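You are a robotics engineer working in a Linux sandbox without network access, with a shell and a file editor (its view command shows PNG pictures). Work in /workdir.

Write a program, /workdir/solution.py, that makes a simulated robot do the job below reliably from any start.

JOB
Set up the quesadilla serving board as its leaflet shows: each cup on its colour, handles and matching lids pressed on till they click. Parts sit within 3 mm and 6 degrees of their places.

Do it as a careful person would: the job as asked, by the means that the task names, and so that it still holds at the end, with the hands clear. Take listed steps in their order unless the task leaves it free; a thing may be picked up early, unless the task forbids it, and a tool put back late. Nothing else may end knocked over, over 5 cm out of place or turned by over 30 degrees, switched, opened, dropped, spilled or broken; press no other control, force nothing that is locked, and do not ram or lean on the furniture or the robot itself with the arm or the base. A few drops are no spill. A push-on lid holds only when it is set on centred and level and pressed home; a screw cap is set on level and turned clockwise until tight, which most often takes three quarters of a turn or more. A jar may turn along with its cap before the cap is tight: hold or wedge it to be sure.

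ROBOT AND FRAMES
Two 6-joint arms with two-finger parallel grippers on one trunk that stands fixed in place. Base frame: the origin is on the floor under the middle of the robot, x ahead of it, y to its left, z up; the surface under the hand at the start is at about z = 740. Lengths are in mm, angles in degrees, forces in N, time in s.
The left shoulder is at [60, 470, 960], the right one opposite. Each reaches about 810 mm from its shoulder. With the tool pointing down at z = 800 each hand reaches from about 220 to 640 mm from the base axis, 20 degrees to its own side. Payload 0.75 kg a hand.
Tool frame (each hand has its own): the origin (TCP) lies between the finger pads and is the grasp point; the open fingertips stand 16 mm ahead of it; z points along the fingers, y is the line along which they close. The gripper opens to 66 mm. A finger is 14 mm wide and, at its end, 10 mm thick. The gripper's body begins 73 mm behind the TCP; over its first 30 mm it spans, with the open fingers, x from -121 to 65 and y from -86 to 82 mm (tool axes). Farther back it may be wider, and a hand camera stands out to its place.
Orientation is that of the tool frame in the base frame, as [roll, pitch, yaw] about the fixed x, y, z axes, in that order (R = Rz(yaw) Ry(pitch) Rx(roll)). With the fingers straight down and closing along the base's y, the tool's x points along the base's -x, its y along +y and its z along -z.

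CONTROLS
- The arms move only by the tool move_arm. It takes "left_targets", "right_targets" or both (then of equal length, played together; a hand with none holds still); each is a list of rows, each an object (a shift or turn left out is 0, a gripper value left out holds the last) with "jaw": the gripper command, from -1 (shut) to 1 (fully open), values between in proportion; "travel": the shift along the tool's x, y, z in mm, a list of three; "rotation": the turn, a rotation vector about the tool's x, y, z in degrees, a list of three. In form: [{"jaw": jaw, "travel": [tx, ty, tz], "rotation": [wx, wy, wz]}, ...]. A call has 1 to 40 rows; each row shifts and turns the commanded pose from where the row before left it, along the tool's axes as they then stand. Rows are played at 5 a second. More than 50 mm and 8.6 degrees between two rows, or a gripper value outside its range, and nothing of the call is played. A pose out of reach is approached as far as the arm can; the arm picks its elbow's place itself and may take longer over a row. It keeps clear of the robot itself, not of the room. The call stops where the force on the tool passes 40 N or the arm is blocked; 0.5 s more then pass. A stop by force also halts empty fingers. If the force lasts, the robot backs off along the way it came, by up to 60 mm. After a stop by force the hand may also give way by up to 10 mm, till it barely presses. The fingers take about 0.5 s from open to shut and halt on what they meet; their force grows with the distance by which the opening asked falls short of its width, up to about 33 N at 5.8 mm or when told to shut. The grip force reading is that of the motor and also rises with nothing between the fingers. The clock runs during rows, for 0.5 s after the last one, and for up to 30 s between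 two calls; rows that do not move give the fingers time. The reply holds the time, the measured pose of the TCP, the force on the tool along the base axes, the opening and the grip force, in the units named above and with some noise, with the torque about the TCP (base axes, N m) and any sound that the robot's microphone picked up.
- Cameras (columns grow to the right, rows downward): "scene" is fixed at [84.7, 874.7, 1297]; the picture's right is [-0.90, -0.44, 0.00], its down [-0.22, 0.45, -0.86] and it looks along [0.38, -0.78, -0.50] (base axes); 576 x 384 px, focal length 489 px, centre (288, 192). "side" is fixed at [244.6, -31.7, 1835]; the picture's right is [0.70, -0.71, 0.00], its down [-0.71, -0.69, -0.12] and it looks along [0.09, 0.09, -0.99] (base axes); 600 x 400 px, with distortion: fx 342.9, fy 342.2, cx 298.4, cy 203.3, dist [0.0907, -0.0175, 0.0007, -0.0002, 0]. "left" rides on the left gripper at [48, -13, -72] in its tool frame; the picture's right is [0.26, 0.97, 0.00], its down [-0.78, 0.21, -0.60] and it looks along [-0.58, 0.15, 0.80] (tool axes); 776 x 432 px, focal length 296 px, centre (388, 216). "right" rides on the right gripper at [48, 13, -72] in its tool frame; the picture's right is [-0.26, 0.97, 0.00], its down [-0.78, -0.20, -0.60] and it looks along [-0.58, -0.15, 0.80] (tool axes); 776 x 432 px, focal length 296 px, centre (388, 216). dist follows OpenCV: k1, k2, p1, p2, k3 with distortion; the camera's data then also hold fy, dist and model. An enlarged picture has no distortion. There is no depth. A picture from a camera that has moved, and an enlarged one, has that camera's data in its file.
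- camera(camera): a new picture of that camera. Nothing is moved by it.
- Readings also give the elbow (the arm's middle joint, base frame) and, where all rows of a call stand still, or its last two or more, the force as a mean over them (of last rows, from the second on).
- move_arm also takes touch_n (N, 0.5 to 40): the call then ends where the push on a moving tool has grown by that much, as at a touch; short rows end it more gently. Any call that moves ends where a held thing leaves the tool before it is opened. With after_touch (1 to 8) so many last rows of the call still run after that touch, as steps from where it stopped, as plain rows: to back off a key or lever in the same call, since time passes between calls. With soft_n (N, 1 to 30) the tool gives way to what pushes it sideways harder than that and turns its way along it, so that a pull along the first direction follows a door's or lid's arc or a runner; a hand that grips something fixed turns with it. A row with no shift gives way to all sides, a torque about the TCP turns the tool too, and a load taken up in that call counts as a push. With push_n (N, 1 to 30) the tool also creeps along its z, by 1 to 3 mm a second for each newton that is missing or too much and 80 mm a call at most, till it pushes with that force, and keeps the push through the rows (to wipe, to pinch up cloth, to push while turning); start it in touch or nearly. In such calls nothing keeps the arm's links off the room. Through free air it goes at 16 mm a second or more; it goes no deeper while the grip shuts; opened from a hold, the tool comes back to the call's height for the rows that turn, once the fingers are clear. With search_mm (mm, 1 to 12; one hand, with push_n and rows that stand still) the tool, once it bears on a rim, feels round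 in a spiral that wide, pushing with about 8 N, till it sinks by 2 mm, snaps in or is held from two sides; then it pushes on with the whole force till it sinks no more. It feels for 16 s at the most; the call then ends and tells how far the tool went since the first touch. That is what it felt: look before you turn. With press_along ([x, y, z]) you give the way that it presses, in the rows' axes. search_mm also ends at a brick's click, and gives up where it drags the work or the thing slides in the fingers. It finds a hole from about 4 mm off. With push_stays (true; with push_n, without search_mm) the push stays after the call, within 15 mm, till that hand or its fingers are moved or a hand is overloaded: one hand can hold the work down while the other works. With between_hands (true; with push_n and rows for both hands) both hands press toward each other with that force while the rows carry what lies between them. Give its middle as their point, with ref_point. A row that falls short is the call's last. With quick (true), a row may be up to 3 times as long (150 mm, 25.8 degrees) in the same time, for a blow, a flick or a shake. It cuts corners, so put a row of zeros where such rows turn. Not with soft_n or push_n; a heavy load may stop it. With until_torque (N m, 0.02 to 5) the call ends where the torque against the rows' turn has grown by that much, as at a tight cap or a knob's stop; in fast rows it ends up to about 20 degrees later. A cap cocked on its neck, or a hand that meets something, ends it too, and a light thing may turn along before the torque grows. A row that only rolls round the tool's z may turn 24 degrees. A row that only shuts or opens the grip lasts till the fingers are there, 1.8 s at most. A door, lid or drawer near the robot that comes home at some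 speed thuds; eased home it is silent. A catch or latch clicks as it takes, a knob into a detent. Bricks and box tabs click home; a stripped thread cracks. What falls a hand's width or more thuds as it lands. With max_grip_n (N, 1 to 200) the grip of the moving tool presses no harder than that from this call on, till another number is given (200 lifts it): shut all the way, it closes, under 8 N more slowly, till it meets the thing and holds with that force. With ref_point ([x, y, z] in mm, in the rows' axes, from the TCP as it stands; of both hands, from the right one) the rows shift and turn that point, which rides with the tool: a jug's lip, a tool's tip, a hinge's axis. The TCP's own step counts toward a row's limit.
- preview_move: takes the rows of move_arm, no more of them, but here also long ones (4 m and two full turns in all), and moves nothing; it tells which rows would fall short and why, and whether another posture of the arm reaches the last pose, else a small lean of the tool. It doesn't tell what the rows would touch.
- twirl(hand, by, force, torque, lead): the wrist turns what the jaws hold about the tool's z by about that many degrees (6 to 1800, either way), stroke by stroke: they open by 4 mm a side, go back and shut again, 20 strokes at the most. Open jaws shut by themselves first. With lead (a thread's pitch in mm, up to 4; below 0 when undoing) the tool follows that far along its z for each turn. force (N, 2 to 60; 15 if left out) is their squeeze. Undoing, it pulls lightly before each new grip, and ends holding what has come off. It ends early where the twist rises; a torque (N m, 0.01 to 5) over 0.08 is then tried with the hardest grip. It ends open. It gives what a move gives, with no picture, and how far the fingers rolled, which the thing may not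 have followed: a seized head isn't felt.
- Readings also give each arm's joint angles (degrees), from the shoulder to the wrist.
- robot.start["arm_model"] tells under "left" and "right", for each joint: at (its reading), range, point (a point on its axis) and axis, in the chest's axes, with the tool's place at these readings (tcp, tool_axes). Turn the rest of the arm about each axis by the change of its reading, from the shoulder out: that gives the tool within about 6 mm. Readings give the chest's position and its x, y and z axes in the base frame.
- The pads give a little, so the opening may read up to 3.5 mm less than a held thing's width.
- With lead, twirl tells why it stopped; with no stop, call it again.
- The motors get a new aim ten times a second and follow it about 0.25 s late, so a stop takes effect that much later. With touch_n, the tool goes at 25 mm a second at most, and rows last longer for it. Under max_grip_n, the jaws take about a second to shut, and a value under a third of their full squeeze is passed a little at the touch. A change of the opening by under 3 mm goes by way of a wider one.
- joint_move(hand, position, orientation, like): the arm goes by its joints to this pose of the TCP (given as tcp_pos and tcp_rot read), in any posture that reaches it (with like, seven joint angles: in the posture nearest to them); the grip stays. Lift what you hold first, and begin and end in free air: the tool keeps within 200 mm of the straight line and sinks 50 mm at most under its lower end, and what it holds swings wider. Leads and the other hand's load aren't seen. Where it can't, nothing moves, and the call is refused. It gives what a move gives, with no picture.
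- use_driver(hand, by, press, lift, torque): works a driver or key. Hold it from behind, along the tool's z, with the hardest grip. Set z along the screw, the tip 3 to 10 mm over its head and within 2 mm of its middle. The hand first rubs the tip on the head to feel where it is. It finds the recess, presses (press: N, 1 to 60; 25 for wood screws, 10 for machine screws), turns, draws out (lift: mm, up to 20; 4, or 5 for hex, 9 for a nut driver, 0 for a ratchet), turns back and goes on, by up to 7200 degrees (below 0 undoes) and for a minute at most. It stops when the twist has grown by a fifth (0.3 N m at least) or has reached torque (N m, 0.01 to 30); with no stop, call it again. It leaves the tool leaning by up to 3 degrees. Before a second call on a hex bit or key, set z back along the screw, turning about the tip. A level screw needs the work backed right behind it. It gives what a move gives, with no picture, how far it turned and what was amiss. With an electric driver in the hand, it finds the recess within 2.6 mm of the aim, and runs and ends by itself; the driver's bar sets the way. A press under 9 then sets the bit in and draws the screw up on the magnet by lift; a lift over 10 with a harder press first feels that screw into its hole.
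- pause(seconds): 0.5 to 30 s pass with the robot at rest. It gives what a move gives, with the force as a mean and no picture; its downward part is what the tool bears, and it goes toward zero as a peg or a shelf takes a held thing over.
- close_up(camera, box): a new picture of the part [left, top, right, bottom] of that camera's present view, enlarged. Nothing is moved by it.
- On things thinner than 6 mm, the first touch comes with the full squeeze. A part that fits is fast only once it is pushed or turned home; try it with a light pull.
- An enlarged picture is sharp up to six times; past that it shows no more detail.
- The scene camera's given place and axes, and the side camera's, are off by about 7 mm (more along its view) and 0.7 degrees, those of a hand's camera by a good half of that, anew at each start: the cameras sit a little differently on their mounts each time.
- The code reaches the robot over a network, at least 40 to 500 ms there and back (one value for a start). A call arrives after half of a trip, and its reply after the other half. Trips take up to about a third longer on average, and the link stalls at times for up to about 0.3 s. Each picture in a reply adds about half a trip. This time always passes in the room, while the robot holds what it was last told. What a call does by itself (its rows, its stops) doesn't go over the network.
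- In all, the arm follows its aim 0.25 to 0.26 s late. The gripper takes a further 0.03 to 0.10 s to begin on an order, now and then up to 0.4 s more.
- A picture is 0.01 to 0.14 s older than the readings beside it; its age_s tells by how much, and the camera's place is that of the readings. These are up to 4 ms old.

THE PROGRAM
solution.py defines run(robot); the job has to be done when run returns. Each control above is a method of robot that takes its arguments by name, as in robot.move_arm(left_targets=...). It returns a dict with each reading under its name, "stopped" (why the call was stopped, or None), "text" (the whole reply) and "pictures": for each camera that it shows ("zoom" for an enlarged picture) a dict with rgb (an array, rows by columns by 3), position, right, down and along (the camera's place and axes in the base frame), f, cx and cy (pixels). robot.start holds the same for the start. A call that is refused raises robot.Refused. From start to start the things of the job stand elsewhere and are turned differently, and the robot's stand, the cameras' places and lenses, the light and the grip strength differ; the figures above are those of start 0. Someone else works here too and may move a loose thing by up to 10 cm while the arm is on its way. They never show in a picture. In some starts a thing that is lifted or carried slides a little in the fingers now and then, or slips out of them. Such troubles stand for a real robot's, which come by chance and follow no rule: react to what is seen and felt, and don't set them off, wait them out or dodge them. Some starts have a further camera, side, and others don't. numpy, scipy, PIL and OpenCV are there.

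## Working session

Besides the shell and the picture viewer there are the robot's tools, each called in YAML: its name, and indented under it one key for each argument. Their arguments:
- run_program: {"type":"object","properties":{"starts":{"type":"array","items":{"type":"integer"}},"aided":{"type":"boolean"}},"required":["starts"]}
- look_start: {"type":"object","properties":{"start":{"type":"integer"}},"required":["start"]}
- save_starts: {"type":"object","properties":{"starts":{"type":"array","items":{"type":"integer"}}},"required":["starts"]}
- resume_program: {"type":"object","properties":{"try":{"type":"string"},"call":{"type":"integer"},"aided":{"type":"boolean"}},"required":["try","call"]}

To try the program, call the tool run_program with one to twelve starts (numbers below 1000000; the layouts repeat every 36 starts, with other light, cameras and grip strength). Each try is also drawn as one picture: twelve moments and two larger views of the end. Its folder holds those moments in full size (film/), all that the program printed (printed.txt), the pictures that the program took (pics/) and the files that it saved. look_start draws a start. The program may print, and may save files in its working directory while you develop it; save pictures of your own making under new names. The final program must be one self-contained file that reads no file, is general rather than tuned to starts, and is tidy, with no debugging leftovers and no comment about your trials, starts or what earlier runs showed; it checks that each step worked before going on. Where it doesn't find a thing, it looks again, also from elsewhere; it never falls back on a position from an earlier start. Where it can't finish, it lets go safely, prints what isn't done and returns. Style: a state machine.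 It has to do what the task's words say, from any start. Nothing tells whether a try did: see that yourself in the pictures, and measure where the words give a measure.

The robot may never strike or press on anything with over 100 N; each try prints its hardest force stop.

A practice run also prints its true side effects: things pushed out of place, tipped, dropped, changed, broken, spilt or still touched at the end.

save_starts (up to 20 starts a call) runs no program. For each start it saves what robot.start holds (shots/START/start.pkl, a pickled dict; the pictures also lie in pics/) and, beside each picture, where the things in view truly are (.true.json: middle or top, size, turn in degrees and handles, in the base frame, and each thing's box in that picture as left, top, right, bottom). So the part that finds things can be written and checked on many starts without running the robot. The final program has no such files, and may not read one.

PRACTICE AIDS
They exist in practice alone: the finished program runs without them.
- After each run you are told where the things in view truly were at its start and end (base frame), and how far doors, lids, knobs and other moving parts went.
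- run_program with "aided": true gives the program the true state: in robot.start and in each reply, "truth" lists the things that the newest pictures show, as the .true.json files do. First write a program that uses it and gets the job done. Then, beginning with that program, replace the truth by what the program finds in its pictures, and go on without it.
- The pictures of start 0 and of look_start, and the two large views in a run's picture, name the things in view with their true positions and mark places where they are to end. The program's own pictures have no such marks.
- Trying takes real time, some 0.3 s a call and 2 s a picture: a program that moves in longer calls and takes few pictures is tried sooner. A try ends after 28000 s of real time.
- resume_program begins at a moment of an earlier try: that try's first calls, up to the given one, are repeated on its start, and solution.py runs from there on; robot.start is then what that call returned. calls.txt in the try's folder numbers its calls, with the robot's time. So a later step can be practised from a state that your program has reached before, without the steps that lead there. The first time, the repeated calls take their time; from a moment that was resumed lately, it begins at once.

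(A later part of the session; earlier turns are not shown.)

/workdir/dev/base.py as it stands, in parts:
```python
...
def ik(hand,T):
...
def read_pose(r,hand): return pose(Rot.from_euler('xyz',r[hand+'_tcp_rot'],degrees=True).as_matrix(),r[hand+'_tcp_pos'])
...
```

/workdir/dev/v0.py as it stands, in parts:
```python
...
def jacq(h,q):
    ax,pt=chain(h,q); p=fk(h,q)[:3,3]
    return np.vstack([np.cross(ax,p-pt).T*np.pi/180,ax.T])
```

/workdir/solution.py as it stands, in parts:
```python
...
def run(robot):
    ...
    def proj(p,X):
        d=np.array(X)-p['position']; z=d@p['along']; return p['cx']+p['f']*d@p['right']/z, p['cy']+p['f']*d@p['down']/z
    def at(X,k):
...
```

View /tmp/m.png

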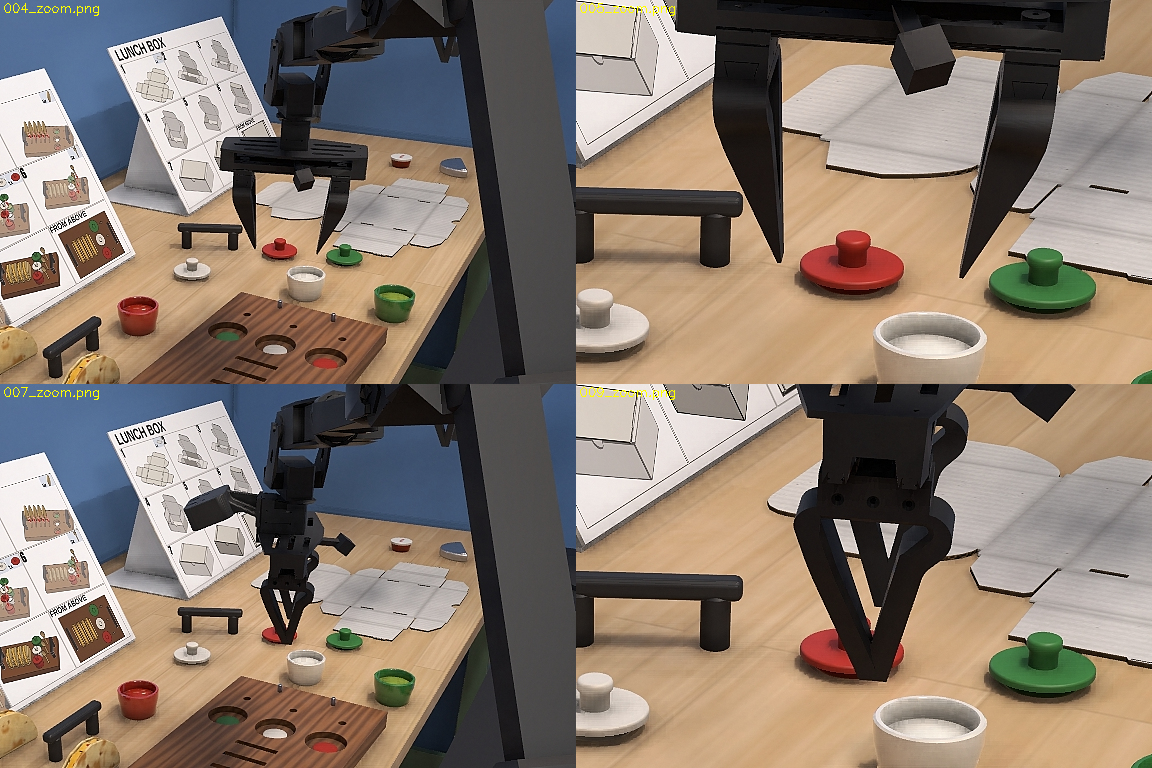

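```bash
cd /workdir; cat > /tmp/c.py <<'E'
import sys,time; sys.path.insert(0,'dev')
from v0 import *
np.set_printoptions(suppress=True,precision=2,linewidth=200)
o=pickle.load(open('runs/007_start4/out.pkl','rb')); h='right'
for cmd,r in o['press']:
    q=ik(h,read_pose(r,h))[0]; e=q-ik(h,cmd)[0]; J=jacq(h,q)
    print(e,J.T@np.r_[np.array(r[h+'_mean force'])*57.3e-3,r[h+'_ft_torque']],J.T@np.r_[np.array(r[h+'_mean force'])*57.3e-3,0,0,0])
F=o['fing']; print([f[1] for f in F])
g=lambda p:(255*(p['rgb'][...,::-1]/255.)**.6).astype('u1')
cv2.imwrite('/tmp/m.png',np.vstack([np.hstack([g(F[i][2]),g(F[i][3])]) for i in (6,9,11)]))
E
python3 /tmp/c.py
```

```text
[-0.09 -0.01  0.06 -0.04  0.24  0.04] [-0.14 -1.15 -1.23 -0.04 -0.25  0.01] [-0.13 -1.33 -1.41 -0.05 -0.43 -0.  ]
[-0.04  0.12  0.03 -0.06  0.27  0.21] [-0.13 -0.82 -0.69  0.01 -0.01  0.02] [-0.11 -1.04 -0.91 -0.04 -0.23  0.  ]
[-0.08  0.05  0.11 -0.04  0.12  0.05] [-0.18 -0.98 -0.73 -0.02 -0.03  0.03] [-0.15 -1.15 -0.9  -0.05 -0.2  -0.  ]
[-0.04 -0.18  0.13 -0.19  0.54  0.22] [-0.23 -2.78  0.04 -0.05  0.95  0.05] [-0.18 -2.98 -0.16 -0.06  0.75 -0.  ]
[-0.02 -0.95  0.18 -0.3   1.18  0.41] [-0.27 -6.56  0.15 -0.15  2.19  0.06] [-0.21 -6.9  -0.19 -0.07  1.85 -0.  ]
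[ 0.22 -1.74  0.08 -0.36  1.72  0.51] [ -0.07 -10.45  -0.33  -0.04   2.66  -0.02] [ -0.09 -10.32  -0.2   -0.03   2.79   0.  ]
[-0.09  0.34  0.55 -0.02 -0.24  0.01] [-0.09 -0.89 -0.44 -0.11  0.04 -0.05] [-0.14 -0.96 -0.5  -0.05 -0.02 -0.  ]
[-0.07  0.48  0.06 -0.01  0.24  0.03] [-0.2  -1.36 -0.09 -0.16  0.7   0.01] [-0.19 -1.49 -0.22 -0.06  0.57  0.  ]
[-0.06 -0.11  0.3  -0.04  0.31  0.05] [ 0.02 -7.9  -4.35 -0.11 -0.28  0.04] [ 0.06 -8.21 -4.67  0.02 -0.6  -0.  ]
[-0.05 -0.53  0.15 -0.04  0.87  0.06] [-0.13 -8.98 -3.9  -0.14  0.82  0.07] [-0.06 -9.36 -4.28 -0.02  0.44  0.  ]
[-0.05 -1.07  0.25  0.02  1.1   0.24] [ 0.19 -9.95 -3.43 -0.06  1.88  0.07] [  0.26 -10.4   -3.87   0.09   1.43  -0.  ]
[-0.06 -1.57  0.25 -0.    1.32  0.44] [ -0.1  -12.54  -4.45  -0.13   2.22   0.14] [  0.04 -13.11  -5.02   0.01   1.65   0.  ]
[-0.07 -2.07  0.27  0.07  1.72  0.41] [ -0.19 -13.7   -4.11  -0.17   3.22   0.15] [ -0.04 -14.31  -4.72  -0.01   2.61   0.  ]
[ 0.   -3.12  0.33  0.04  2.43  0.59] [  0.58 -16.69  -4.62   0.18   3.89   0.03] [  0.61 -16.5   -4.43   0.21   4.08   0.  ]
[66.1, 50.1, 33.1, 15.8, 6.0, 0.1, 66.0, 50.1, 32.6, 17.0, 6.0, 0.1]
```

View /tmp/m.png

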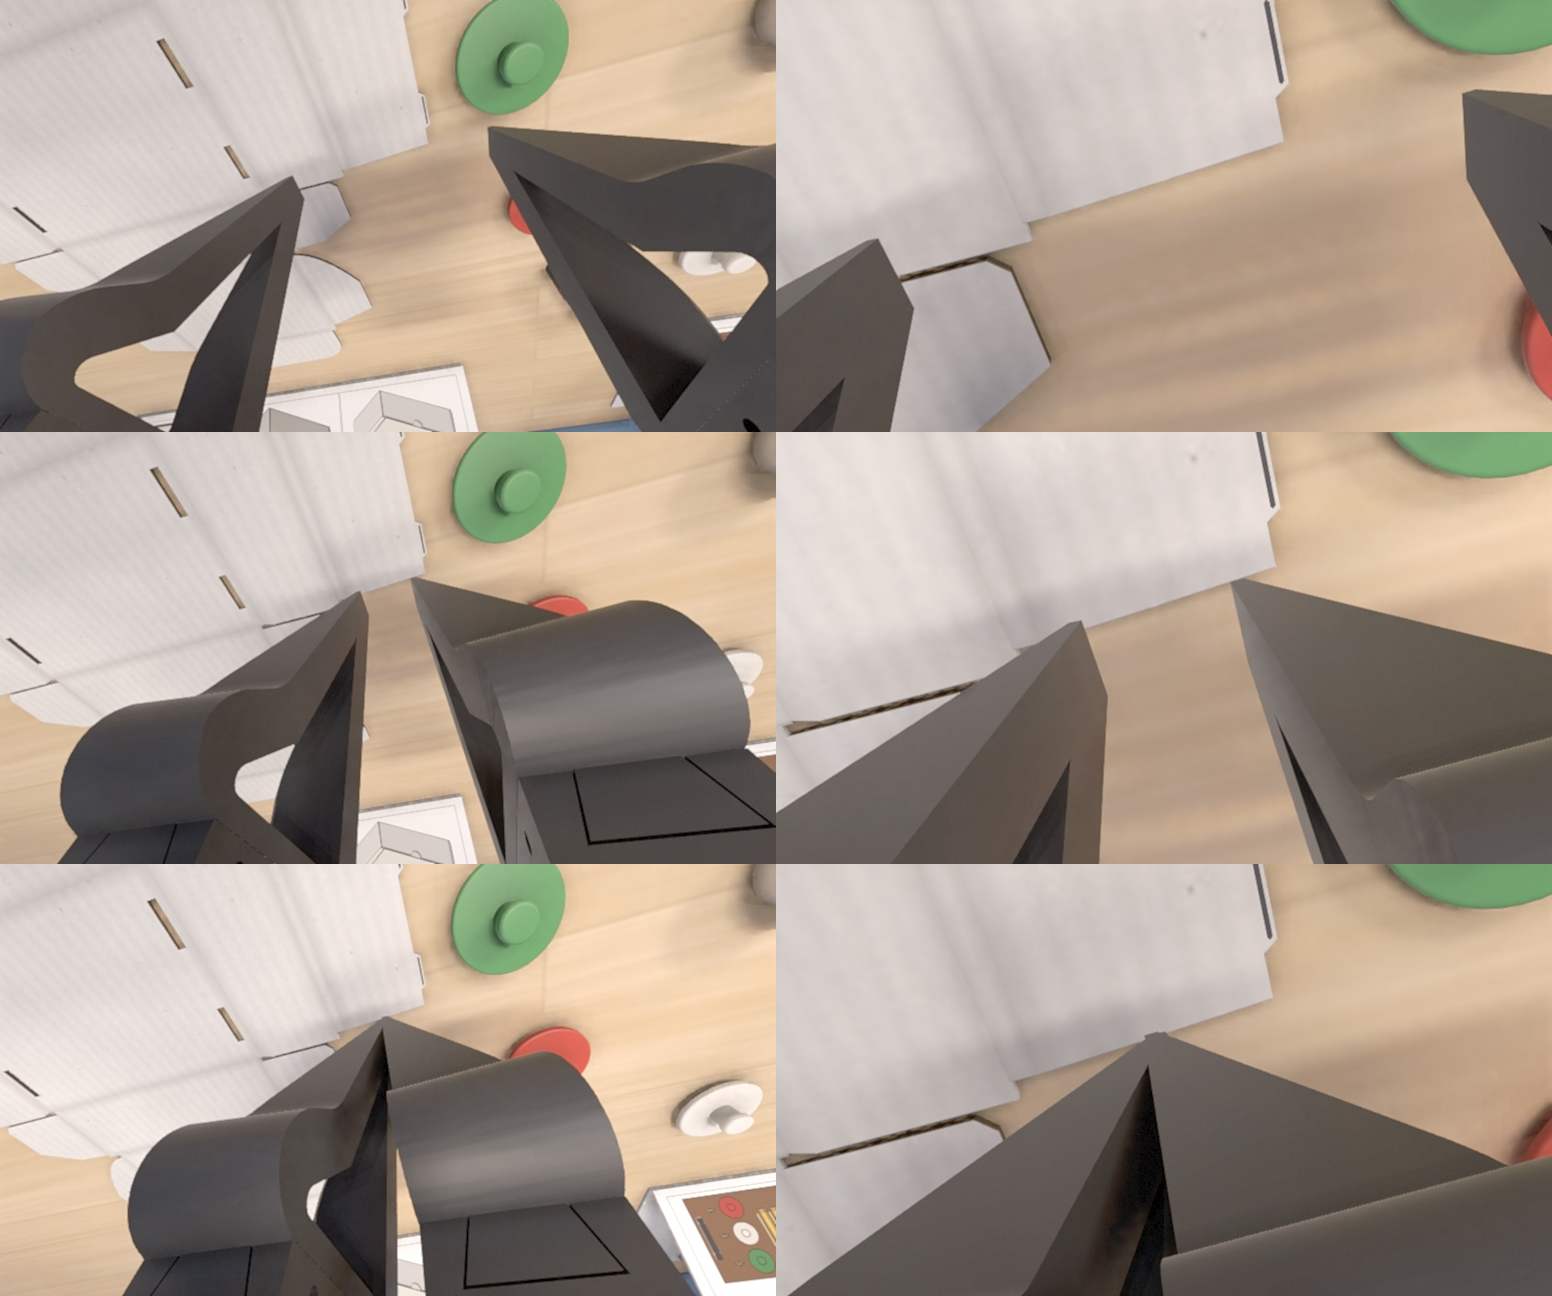

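```bash
cd /workdir
cat > dev/p1_geom.py <<'E'
import cv2
import numpy as np
from scipy.optimize import least_squares
from scipy.spatial import ConvexHull
from scipy.spatial.transform import Rotation

# ---------------------------------------------------------------- geometry (mm, degrees)

RAD = np.pi / 180
UP = np.array([0.0, 0.0, 1.0])
DOWN = np.diag([-1.0, 1.0, -1.0])


def rot(vector):
    return Rotation.from_rotvec(np.asarray(vector, float) * RAD).as_matrix()


def rotvec(R):
    return Rotation.from_matrix(R[..., :3, :3]).as_rotvec() / RAD


def turn(axis, angle):
    """The 4x4 turn about coordinate axis 0, 1 or 2."""
    T, c, s = np.eye(4), np.cos(angle * RAD), np.sin(angle * RAD)
    i, j = (axis + 1) % 3, (axis + 2) % 3
    T[i, i], T[i, j], T[j, i], T[j, j] = c, -s, s, c
    return T


def pose(R=None, p=(0, 0, 0)):
    T = np.eye(4)
    if R is not None:
        T[:3, :3] = R
    T[:3, 3] = p
    return T


def shift(x=0.0, y=0.0, z=0.0):
    return pose(None, (x, y, z))


def flat(x, y, z, yaw=0.0):
    return shift(x, y, z) @ turn(2, yaw)


def inv(T):
    return pose(T[:3, :3].T, -T[:3, :3].T @ T[:3, 3])


def apply(T, points):
    return np.asarray(points, float) @ T[:3, :3].T + T[:3, 3]


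def nudge(T, d):
    """T shifted by d[:3] and turned by d[3:], both in its own axes."""
    return T @ pose(rot(d[3:]), d[:3])


def offset(A, B):
    """The nudge that takes A to B."""
    D = inv(A) @ B
    return np.r_[D[:3, 3], rotvec(D)]


def yaw_of(T):
    return np.arctan2(T[1, 0], T[0, 0]) / RAD


def lean_of(T):
    return np.arccos(np.clip(T[2, 2], -1, 1)) / RAD


def norm(v):
    return float(np.linalg.norm(v))


def unit(v):
    return v / (np.linalg.norm(v, axis=-1, keepdims=True) + 1e-12)


# ---------------------------------------------------------------- arm kinematics

HANDS = ("left", "right")
SIDE = {"left": 1, "right": -1}
SHOULDER = {hand: np.array([60.0, 470.0 * SIDE[hand], 960.0]) for hand in HANDS}
UPPER_ARM, FOREARM, HAND_LENGTH = 305.85, 300.0, 199.7
REACH = 597.0


def forward(hand, q):
    T = pose(None, SHOULDER[hand]) @ turn(2, q[0]) @ turn(1, q[1]) @ shift(UPPER_ARM)
    T = T @ turn(1, q[2]) @ shift(FOREARM) @ turn(0, q[3]) @ turn(1, q[4]) @ turn(0, q[5])
    return T @ shift(HAND_LENGTH) @ turn(1, 90)


def wrist(hand, T):
    """The wrist's centre, seen from the shoulder."""
    return T[..., :3, 3] - HAND_LENGTH * T[..., :3, 2] - SHOULDER[hand]


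def inverse(hand, T):
    w = wrist(hand, T)
    cos = np.clip((w @ w - UPPER_ARM ** 2 - FOREARM ** 2) / (2 * UPPER_ARM * FOREARM), -1, 1)
    elbow = np.arccos(cos)
    pitch = -np.arctan2(w[2], norm(w[:2])) - np.arctan2(FOREARM * np.sin(elbow), UPPER_ARM + FOREARM * cos)
    q = np.array([np.arctan2(w[1], w[0]), pitch, elbow]) / RAD
    M = (turn(2, q[0]) @ turn(1, q[1] + q[2])).T @ pose(T[:3, :3]) @ turn(1, -90)
    rest = [np.arctan2(M[1, 0], -M[2, 0]), np.arccos(np.clip(M[0, 0], -1, 1)), np.arctan2(M[0, 1], M[0, 2])]
    return np.r_[q, np.array(rest) / RAD]


def nominal_mount(hand):
    """The hand camera's frame (right, down, along) in the tool frame, before calibration."""
    s = SIDE[hand]
    U, _, V = np.linalg.svd([[0.256 * s, -0.7757, -0.5768], [0.9667, 0.2054 * s, 0.1528 * s], [0, -0.5966, 0.8024]])
    return pose(U @ V, (48.2, -12.8 * s, -72.6))


# ---------------------------------------------------------------- shapes

class Solid:
    """A convex piece: its planes, samples along its edges, and points on its skin."""

    def __init__(self, points, step=2.0, drawn=True):
        points = np.asarray(points, float)
        hull = ConvexHull(points)
        self.corners = points[hull.vertices]
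        self.planes = np.unique(hull.equations.round(4), axis=0)
        self.centre = (self.corners.min(0) + self.corners.max(0)) / 2
        self.radius = np.linalg.norm(self.corners - self.centre, axis=1).max()
        rows = []
        for i, facet in enumerate(hull.simplices if drawn else []):
            for k, j in enumerate(hull.neighbors[i]):
                n1, n2 = hull.equations[i, :3], hull.equations[j, :3]
                if j > i and n1 @ n2 < 0.9995:
                    a, b = points[np.delete(facet, k)]
                    count = max(1, round(norm(b - a) / step))
                    rows += [np.r_[a + (b - a) * (m + 0.5) / count, unit(b - a), n1, n2, norm(b - a) / count / step]
                             for m in range(count)]
        self.edges = np.array(rows).reshape(-1, 13)

    def depth(self, points):
        """How far each point lies outside (negative: inside), by the nearest plane."""
        return (points @ self.planes[:, :3].T + self.planes[:, 3]).max(1)

    def hides(self, eye, points, margin):
        """Which points are hidden from the eye by this piece, grown by the margin."""
        rays = points - eye
        along = np.clip(rays @ (self.centre - eye) / (rays * rays).sum(1), 0, 1)
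        near = np.linalg.norm(eye + along[:, None] * rays - self.centre, axis=1) < self.radius + margin + 1
        if near.any():
            start = self.planes[:, :3] @ eye + self.planes[:, 3] - margin
            slope = rays[near] @ self.planes[:, :3].T
            t = -start / np.where(np.abs(slope) < 1e-9, 1e-9, slope)
            enter = np.where(slope < 0, t, 0).max(1)
            near[near] = enter < np.where(slope >= 0, t, 1).min(1).clip(None, 1)
        return near


def box(x0, x1, y0, y1, z0, z1):
    return np.array([(x, y, z) for x in (x0, x1) for y in (y0, y1) for z in (z0, z1)], float)


def lathe(profile, sides=32, x=0.0, y=0.0):
    a = np.arange(sides) * 2 * np.pi / sides
    grow = 2 / (1 + np.cos(np.pi / sides))
    return np.vstack([np.c_[x + r * grow * np.cos(a), y + r * grow * np.sin(a), z + 0 * a] for r, z in profile])


def slab(outline, thickness):
    """An outline in the x-z plane, thickened along y."""
    return np.array([(x, y, z) for x, z in outline for y in (-thickness / 2, thickness / 2)], float)


def loop(points, step, contrast=(0, 0, 0), weight=1.0, trim=0.0):
    """Marks along a closed outline on a level face: place, tangent, inward way, contrast, weight."""
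    points, rows = np.asarray(points, float), []
    for a, b in zip(points, np.roll(points, -1, 0)):
        length, t = norm(b - a), unit(b - a)
        count = max(1, round((length - 2 * trim) / step))
        rows += [np.r_[a + t * (trim + (length - 2 * trim) * (m + 0.5) / count), t, np.cross(UP, t), contrast, weight]
                 for m in range(count)]
    return np.array(rows)


def circle(x, y, z, r, step, contrast=(0, 0, 0), weight=1.0):
    sides = max(8, round(2 * np.pi * r / step))
    a = np.arange(sides) * 2 * np.pi / sides
    r = r / np.cos(np.pi / sides)
    return loop(np.c_[x + r * np.cos(a), y + r * np.sin(a), z + 0 * a], 1e3, contrast, weight)


class Shape:
    """Convex pieces with drawn marks on them. The contrast of an edge is the way in which the
    colour features change when going inward across it; all zero if that isn't known."""

    def __init__(self, solids, marks=(), contrast=(0, 0, 0), crease=0.5):
        self.solids, self.contrast, self.crease = solids, np.array(contrast, float), crease
        self.marks = np.vstack(marks) if len(marks) else np.zeros((0, 13))
        self.corners = np.vstack([s.corners for s in solids])

    def hides(self, eye, points, margin):
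        hidden = np.zeros(len(points), bool)
        for solid in self.solids:
            hidden |= solid.hides(eye, points, margin)
        return hidden

    def seen_marks(self, eye):
        marks = self.marks[self.marks[:, 2] < eye[2]]
        return marks[~self.hides(eye, marks[:, :3], -0.3)]

    def outline(self, eye):
        """All edge samples that can be seen from the eye, in the form of marks."""
        found = [self.seen_marks(eye)]
        for solid in self.solids:
            E = solid.edges
            front1, front2 = (((eye - E[:, :3]) * E[:, k:k + 3]).sum(1) > 0 for k in (6, 9))
            rim = front1 != front2
            keep = rim | (front1 & front2 & ((E[:, 6:9] * E[:, 9:12]).sum(1) < 0.6) & (self.crease > 0))
            E, rim = E[keep], rim[keep]
            seen, backed = np.ones(len(E), bool), np.zeros(len(E), bool)
            beyond = E[:, :3] + 100 * unit(E[:, :3] - eye)
            for other in self.solids:
                if other is not solid and len(E):
                    seen &= ~other.hides(eye, E[:, :3], 0.2)
                    backed |= other.hides(eye, beyond, 0.0)
            free = rim & ~backed
            marks = np.c_[E[:, :6], -(E[:, 6:9] + E[:, 9:12]), free[:, None] * self.contrast,
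                          E[:, 12] * np.where(free, 1.0, self.crease)]
            found.append(marks[seen & (marks[:, 12] > 0)])
        return np.vstack(found)


# ---------------------------------------------------------------- pictures and model fitting

def camera_frame(picture):
    U, _, V = np.linalg.svd(np.array([picture["right"], picture["down"], picture["along"]]).T)
    return pose(U @ V, picture["position"])


class View:
    """A picture with its camera frame and its colour features (brightness, redness, yellowness)."""

    def __init__(self, picture, frame, blockers=()):
        self.frame, self.blockers = frame, list(blockers)
        self.f, self.centre = picture["f"], np.array([picture["cx"], picture["cy"]]) - 0.5
        rgb = picture["rgb"].astype(np.float32)
        self.size = np.array(rgb.shape[1::-1])
        self.rgb = rgb / max(np.percentile(rgb[::4, ::4].mean(2), 88), 8.0)
        log = np.log(self.rgb + 0.06)
        light = 2 * np.sqrt(self.rgb @ np.float32([0.3, 0.59, 0.11]) + 0.01)
        self.features = np.dstack([light, 0.7 * (log[..., 0] - log[..., 1]), 0.7 * (log[..., 1] - log[..., 2])])
        self.blurred = {}

    @property
    def eye(self):
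        return self.frame[:3, 3]

    def smooth(self, sigma):
        sigma = round(sigma, 1)
        if sigma not in self.blurred:
            self.blurred[sigma] = cv2.GaussianBlur(self.features, (0, 0), sigma)
        return self.blurred[sigma]

    def project(self, points):
        X = apply(inv(self.frame), points)
        return self.centre + self.f * X[..., :2] / np.maximum(X[..., 2:], 1.0)

    def cast(self, pixels, z):
        """Where the rays through the pixels meet the level plane at height z."""
        pixels = np.asarray(pixels, float)
        rays = np.c_[(pixels - self.centre) / self.f, np.ones(len(pixels))] @ self.frame[:3, :3].T
        return self.eye + rays * ((z - self.eye[2]) / np.minimum(rays[:, 2], -1e-3))[:, None]

    def sees(self, points, blockers=(), margin=1.5):
        uv = self.project(points)
        seen = ((uv > 3) & (uv < self.size - 4)).all(1) & ((points - self.eye) @ self.frame[:3, 2] > 15)
        for shape, T in self.blockers + list(blockers):
            if seen.any():
                back = inv(T)
                seen[seen] = ~shape.hides(apply(back, self.eye), apply(back, points[seen]), margin)
        return seen

    def sample(self, pixels, sigma=0.6):
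        return cv2.remap(self.smooth(sigma), np.atleast_3d(pixels).astype(np.float32), None, cv2.INTER_LINEAR,
                         borderMode=cv2.BORDER_REPLICATE)


class Edges:
    """The edges that a shape at a pose should show in a view, and how they move when it is nudged."""

    def __init__(self, view, shape, T, blockers):
        marks = shape.outline(apply(inv(T), view.eye))
        self.total = marks[:, 12].sum()
        marks = marks[view.sees(apply(T, marks[:, :3]), blockers)]
        self.view, self.marks, self.contrast = view, marks, marks[:, 9:12]
        M = inv(view.frame) @ T
        X, R = apply(M, marks[:, :3]), M[:3, :3]
        self.uv = view.centre + view.f * X[:, :2] / X[:, 2:]
        tangent = marks[:, 3:6] @ R.T
        tangent = tangent[:, :2] - X[:, :2] / X[:, 2:] * tangent[:, 2:]
        self.weight = marks[:, 12] * np.clip(1.5 * np.linalg.norm(tangent, axis=1), 0, 1)
        self.tangent = unit(tangent)
        normal = self.tangent[:, ::-1] * (1, -1)
        slope = np.c_[normal, -(normal * X[:, :2]).sum(1) / X[:, 2]] * (view.f / X[:, 2:]) @ R
        inward = np.where((slope * marks[:, 6:9]).sum(1) < 0, -1.0, 1.0)[:, None]
        self.normal, slope = normal * inward, slope * inward
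        self.jacobian = np.c_[slope, np.cross(marks[:, :3], slope) * RAD]

    def responses(self, half, step):
        """Edge strength along each sample's normal, at 2 * half + 1 places."""
        k = np.arange(-half - 1, half + 2) * step
        line = self.uv[:, None] + k[None, :, None] * self.normal[:, None]
        along = 1.3 * step * self.tangent[:, None]
        values = sum(self.view.sample(line + s * along, 0.6 * step) for s in (-1, 0, 1)) / 3
        change = (values[:, 2:] - values[:, :-2]) / 2
        strength = np.linalg.norm(change, axis=2)
        signed = (change * self.contrast[:, None]).sum(2)
        known = self.contrast.any(1)[:, None]
        inside = ((line > 0) & (line < self.view.size - 1)).all(2)[:, 1:-1]
        return np.where(known, np.sqrt(np.clip(signed, 0, None) * strength), strength) * inside


class Fit:
    """A fitted pose with its support (share of the seen edges found) and its information matrix."""

    def __init__(self, T, support=0.0, seen=0.0, share=0.0, information=None):
        self.T, self.support, self.seen, self.share = T, support, seen, share
        self.information = np.zeros((6, 6)) if information is None else information


def search(edges, spread, start, rng):
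    """The best nudge (in standard deviations) over whole response profiles, by cross-entropy search."""
    moves = np.hstack([e.jacobian.T for e in edges]).T @ spread
    step = float(np.clip(np.percentile(np.linalg.norm(moves, axis=1), 80) / 8, 1.0, 6.0))
    half = 30
    table = np.vstack([e.responses(half, step) for e in edges])
    table = table / (table + 0.04)
    table = (table - table.mean(1, keepdims=True)) * np.concatenate([e.weight for e in edges])[:, None]
    table[:, [0, -1]] = 0
    pick = rng.permutation(len(table))[:350]
    table, moves = table[pick].astype(np.float32), (moves[pick] / step).astype(np.float32)
    rows = np.arange(len(table)) * table.shape[1]
    scale = np.abs(table).max(1).sum() + 1e-6

    def score(z):
        index = np.clip(z.astype(np.float32) @ moves.T + (half + 0.5), 0, 2 * half).astype(np.int32)
        return table.ravel()[index + rows].sum(1) / scale - 0.006 * ((z + start) ** 2).sum(1)

    n = spread.shape[1]
    z = np.vstack([np.zeros(n), rng.normal(size=(4000, n)) * rng.choice([0.4, 0.9, 1.4], (4000, 1)) - start])
    for width in (0.35, 0.2, 0.12, 0.07, 0.04):
        elite = z[np.argsort(-score(z))[:24]]
        z = np.vstack([elite, np.repeat(elite, 30, 0) + rng.normal(size=(720, n)) * width])
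    return z[np.argmax(score(z))], step


def track(views, shape, T, sigma, blockers=(), coarse=True):
    """Fits a shape to one or more views. sigma holds the prior's standard deviations of a nudge
    of T, or is a matrix whose columns are such nudges."""
    sigma = np.asarray(sigma, float)
    spread = np.diag(sigma)[:, sigma > 0] if sigma.ndim == 1 else sigma
    z, rng, step = np.zeros(spread.shape[1]), np.random.default_rng(0), 1.0

    def edges_now():
        found = [Edges(view, shape, nudge(T, spread @ z), blockers) for view in views]
        return [e for e in found if len(e.uv)]

    for narrow in (1.0, 0.35) if coarse else ():
        edges = edges_now()
        if sum(len(e.uv) for e in edges) < 8:
            return Fit(T)
        dz, step = search(edges, spread * narrow, z * (narrow == 1), rng)
        z = z + dz * narrow
    for half, step in ((4, min(max(step, 1.5), 3.0)), (4, 1.0), (3, 1.0)):
        edges = edges_now()
        if sum(len(e.uv) for e in edges) < 8:
            return Fit(T)
        table = np.vstack([e.responses(half, step) for e in edges])
        rows = np.arange(len(table))
        peak = (table * np.exp(-0.5 * (np.arange(-half, half + 1) / half) ** 2))[:, 1:-1].argmax(1) + 1
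        a, b, c = table[rows, peak - 1], table[rows, peak], table[rows, peak + 1]
        found = (peak - half + np.clip((a - c) / (2 * (a - 2 * b + c) - 1e-9), -1, 1)) * step
        weight = np.concatenate([e.weight for e in edges])
        quality = b ** 2 / (b ** 2 + 0.02 ** 2) * (b > 0.9 * np.maximum(a, c))
        J = np.vstack([e.jacobian for e in edges])
        A, dz = J @ spread, 0 * z
        for _ in range(6):
            agree = quality / (1 + ((found - A @ dz) / (0.45 * half * step)) ** 2) ** 2
            w = weight * agree * min(1.0, 60 / weight.sum())
            dz = np.linalg.solve(A.T @ (A * w[:, None]) + np.eye(len(z)), A.T @ (w * found) - z)
        z = z + dz
    seen = sum(e.marks[:, 12].sum() for e in edges)
    return Fit(nudge(T, spread @ z), float(weight @ agree / weight.sum()), float(weight.sum()),
               float(seen / sum(e.total for e in edges)), J.T @ (J * w[:, None]))
E
cat > dev/dbg.py <<'E'
import numpy as np, cv2
def draw(S,view,items,k=1,gamma=.8):
    im=(np.clip(view.rgb[...,::-1]*.8,0,1)**gamma*255).astype('u1'); im=cv2.resize(im,None,fx=k,fy=k).copy()
    cols=[(0,255,255),(255,0,255),(0,255,0),(255,255,0),(0,0,255)]
    for i,it in enumerate(items):
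        e=S.Edges(view,it[0],it[1],it[2] if len(it)>2 else ())
        for x in e.uv: cv2.circle(im,tuple(((x+.5)*k*16-8).astype(int)),14,cols[i%5],-1,cv2.LINE_AA,4)
    return im
def grid(ims,cols,path='/tmp/m.png',s=1):
    h=max(i.shape[0] for i in ims); w=max(i.shape[1] for i in ims)
    ims=[cv2.copyMakeBorder(i,0,h-i.shape[0],0,w-i.shape[1],0) for i in ims]
    while len(ims)%cols: ims.append(ims[0]*0)
    m=np.vstack([np.hstack(ims[i:i+cols]) for i in range(0,len(ims),cols)])
    cv2.imwrite(path,m if s==1 else cv2.resize(m,None,fx=s,fy=s,interpolation=cv2.INTER_AREA))
E
cat > /tmp/c.py <<'E'
import sys,time; sys.path.insert(0,'dev')
from p1_geom import *
import pickle
np.set_printoptions(suppress=True,precision=2,linewidth=200)
o=pickle.load(open('runs/007_start4/out.pkl','rb'))['fing']
# hand-picked corners in the right camera, triangulated through the known openings
M=pose(None,[-.12,-1.32,-1.06])@nominal_mount('right')
def tri(obs):
    def res(X):
        r=[]
        for i,z,s,uv in obs:
            p=o[i][2+z]; P=np.array([X[0],s*(X[1]+o[i][1]/2)+X[3],X[2]]); Y=apply(inv(M),P); r+=list(np.array([p['cx'],p['cy']])+p['f']*Y[:2]/Y[2]-uv)
        return np.r_[r,X[3]*.1]
    r=least_squares(res,[0,0,0,0.]); print(r.x,np.abs(r.fun).max())
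tri([(6,1,-1,(878-776,240)),(6,1,1,(1463-776,94)),(9,1,-1,(1081-776,622-432)),(9,1,1,(1231-776,582-432))])
tri([(6,1,-1,(913-776,308)),(6,1,1,(1467-776,179)),(9,1,-1,(1107-776,696-432))])
tri([(6,1,-1,(843-776,379)),(6,1,1,(1540-776,224)),(9,1,-1,(1069-776,762-432)),(9,1,1,(1277-776,722-432))])
tri([(6,0,-1,(175,330)),(6,0,1,(635,247)),(9,0,-1,(298,745-432))])
tri([(6,0,-1,(165,278)),(6,0,1,(635,182)),(9,0,-1,(283,686-432))])
tri([(6,0,-1,(23,360)),(9,0,-1,(200,770-432))])
tri([(9,0,1,(520,778-432)),(11,0,1,(428,1222-864))])
tri([(9,0,1,(750,738-432)),(11,0,1,(622,1180-864))])
tri([(6,0,1,(661,421)),(6,0,1,(661,421))])
E
python3 /tmp/c.py
```

```text
[ 8.46  0.02 16.49 -0.02] 1.640777014573672
[-1.25 -0.1  16.29 -0.1 ] 0.7927470944905508
[ 2.02  1.88 -1.39 -0.06] 4.9533723717082125
[ 10.42   5.77 -42.4   -0.32] 4.245747851907765
[ 17.45   7.7  -35.66   0.35] 0.16645618740471946
[ 24.81   7.35 -55.57  -0.  ] 3.7779535477264403
[ 20.39   8.03 -59.14  -0.  ] 0.1530736833510673
[ 24.17  23.73 -60.19   0.  ] 3.966812845085599
[-37.64  16.35 -48.95   0.  ] 1.3865932795121334e-09
```

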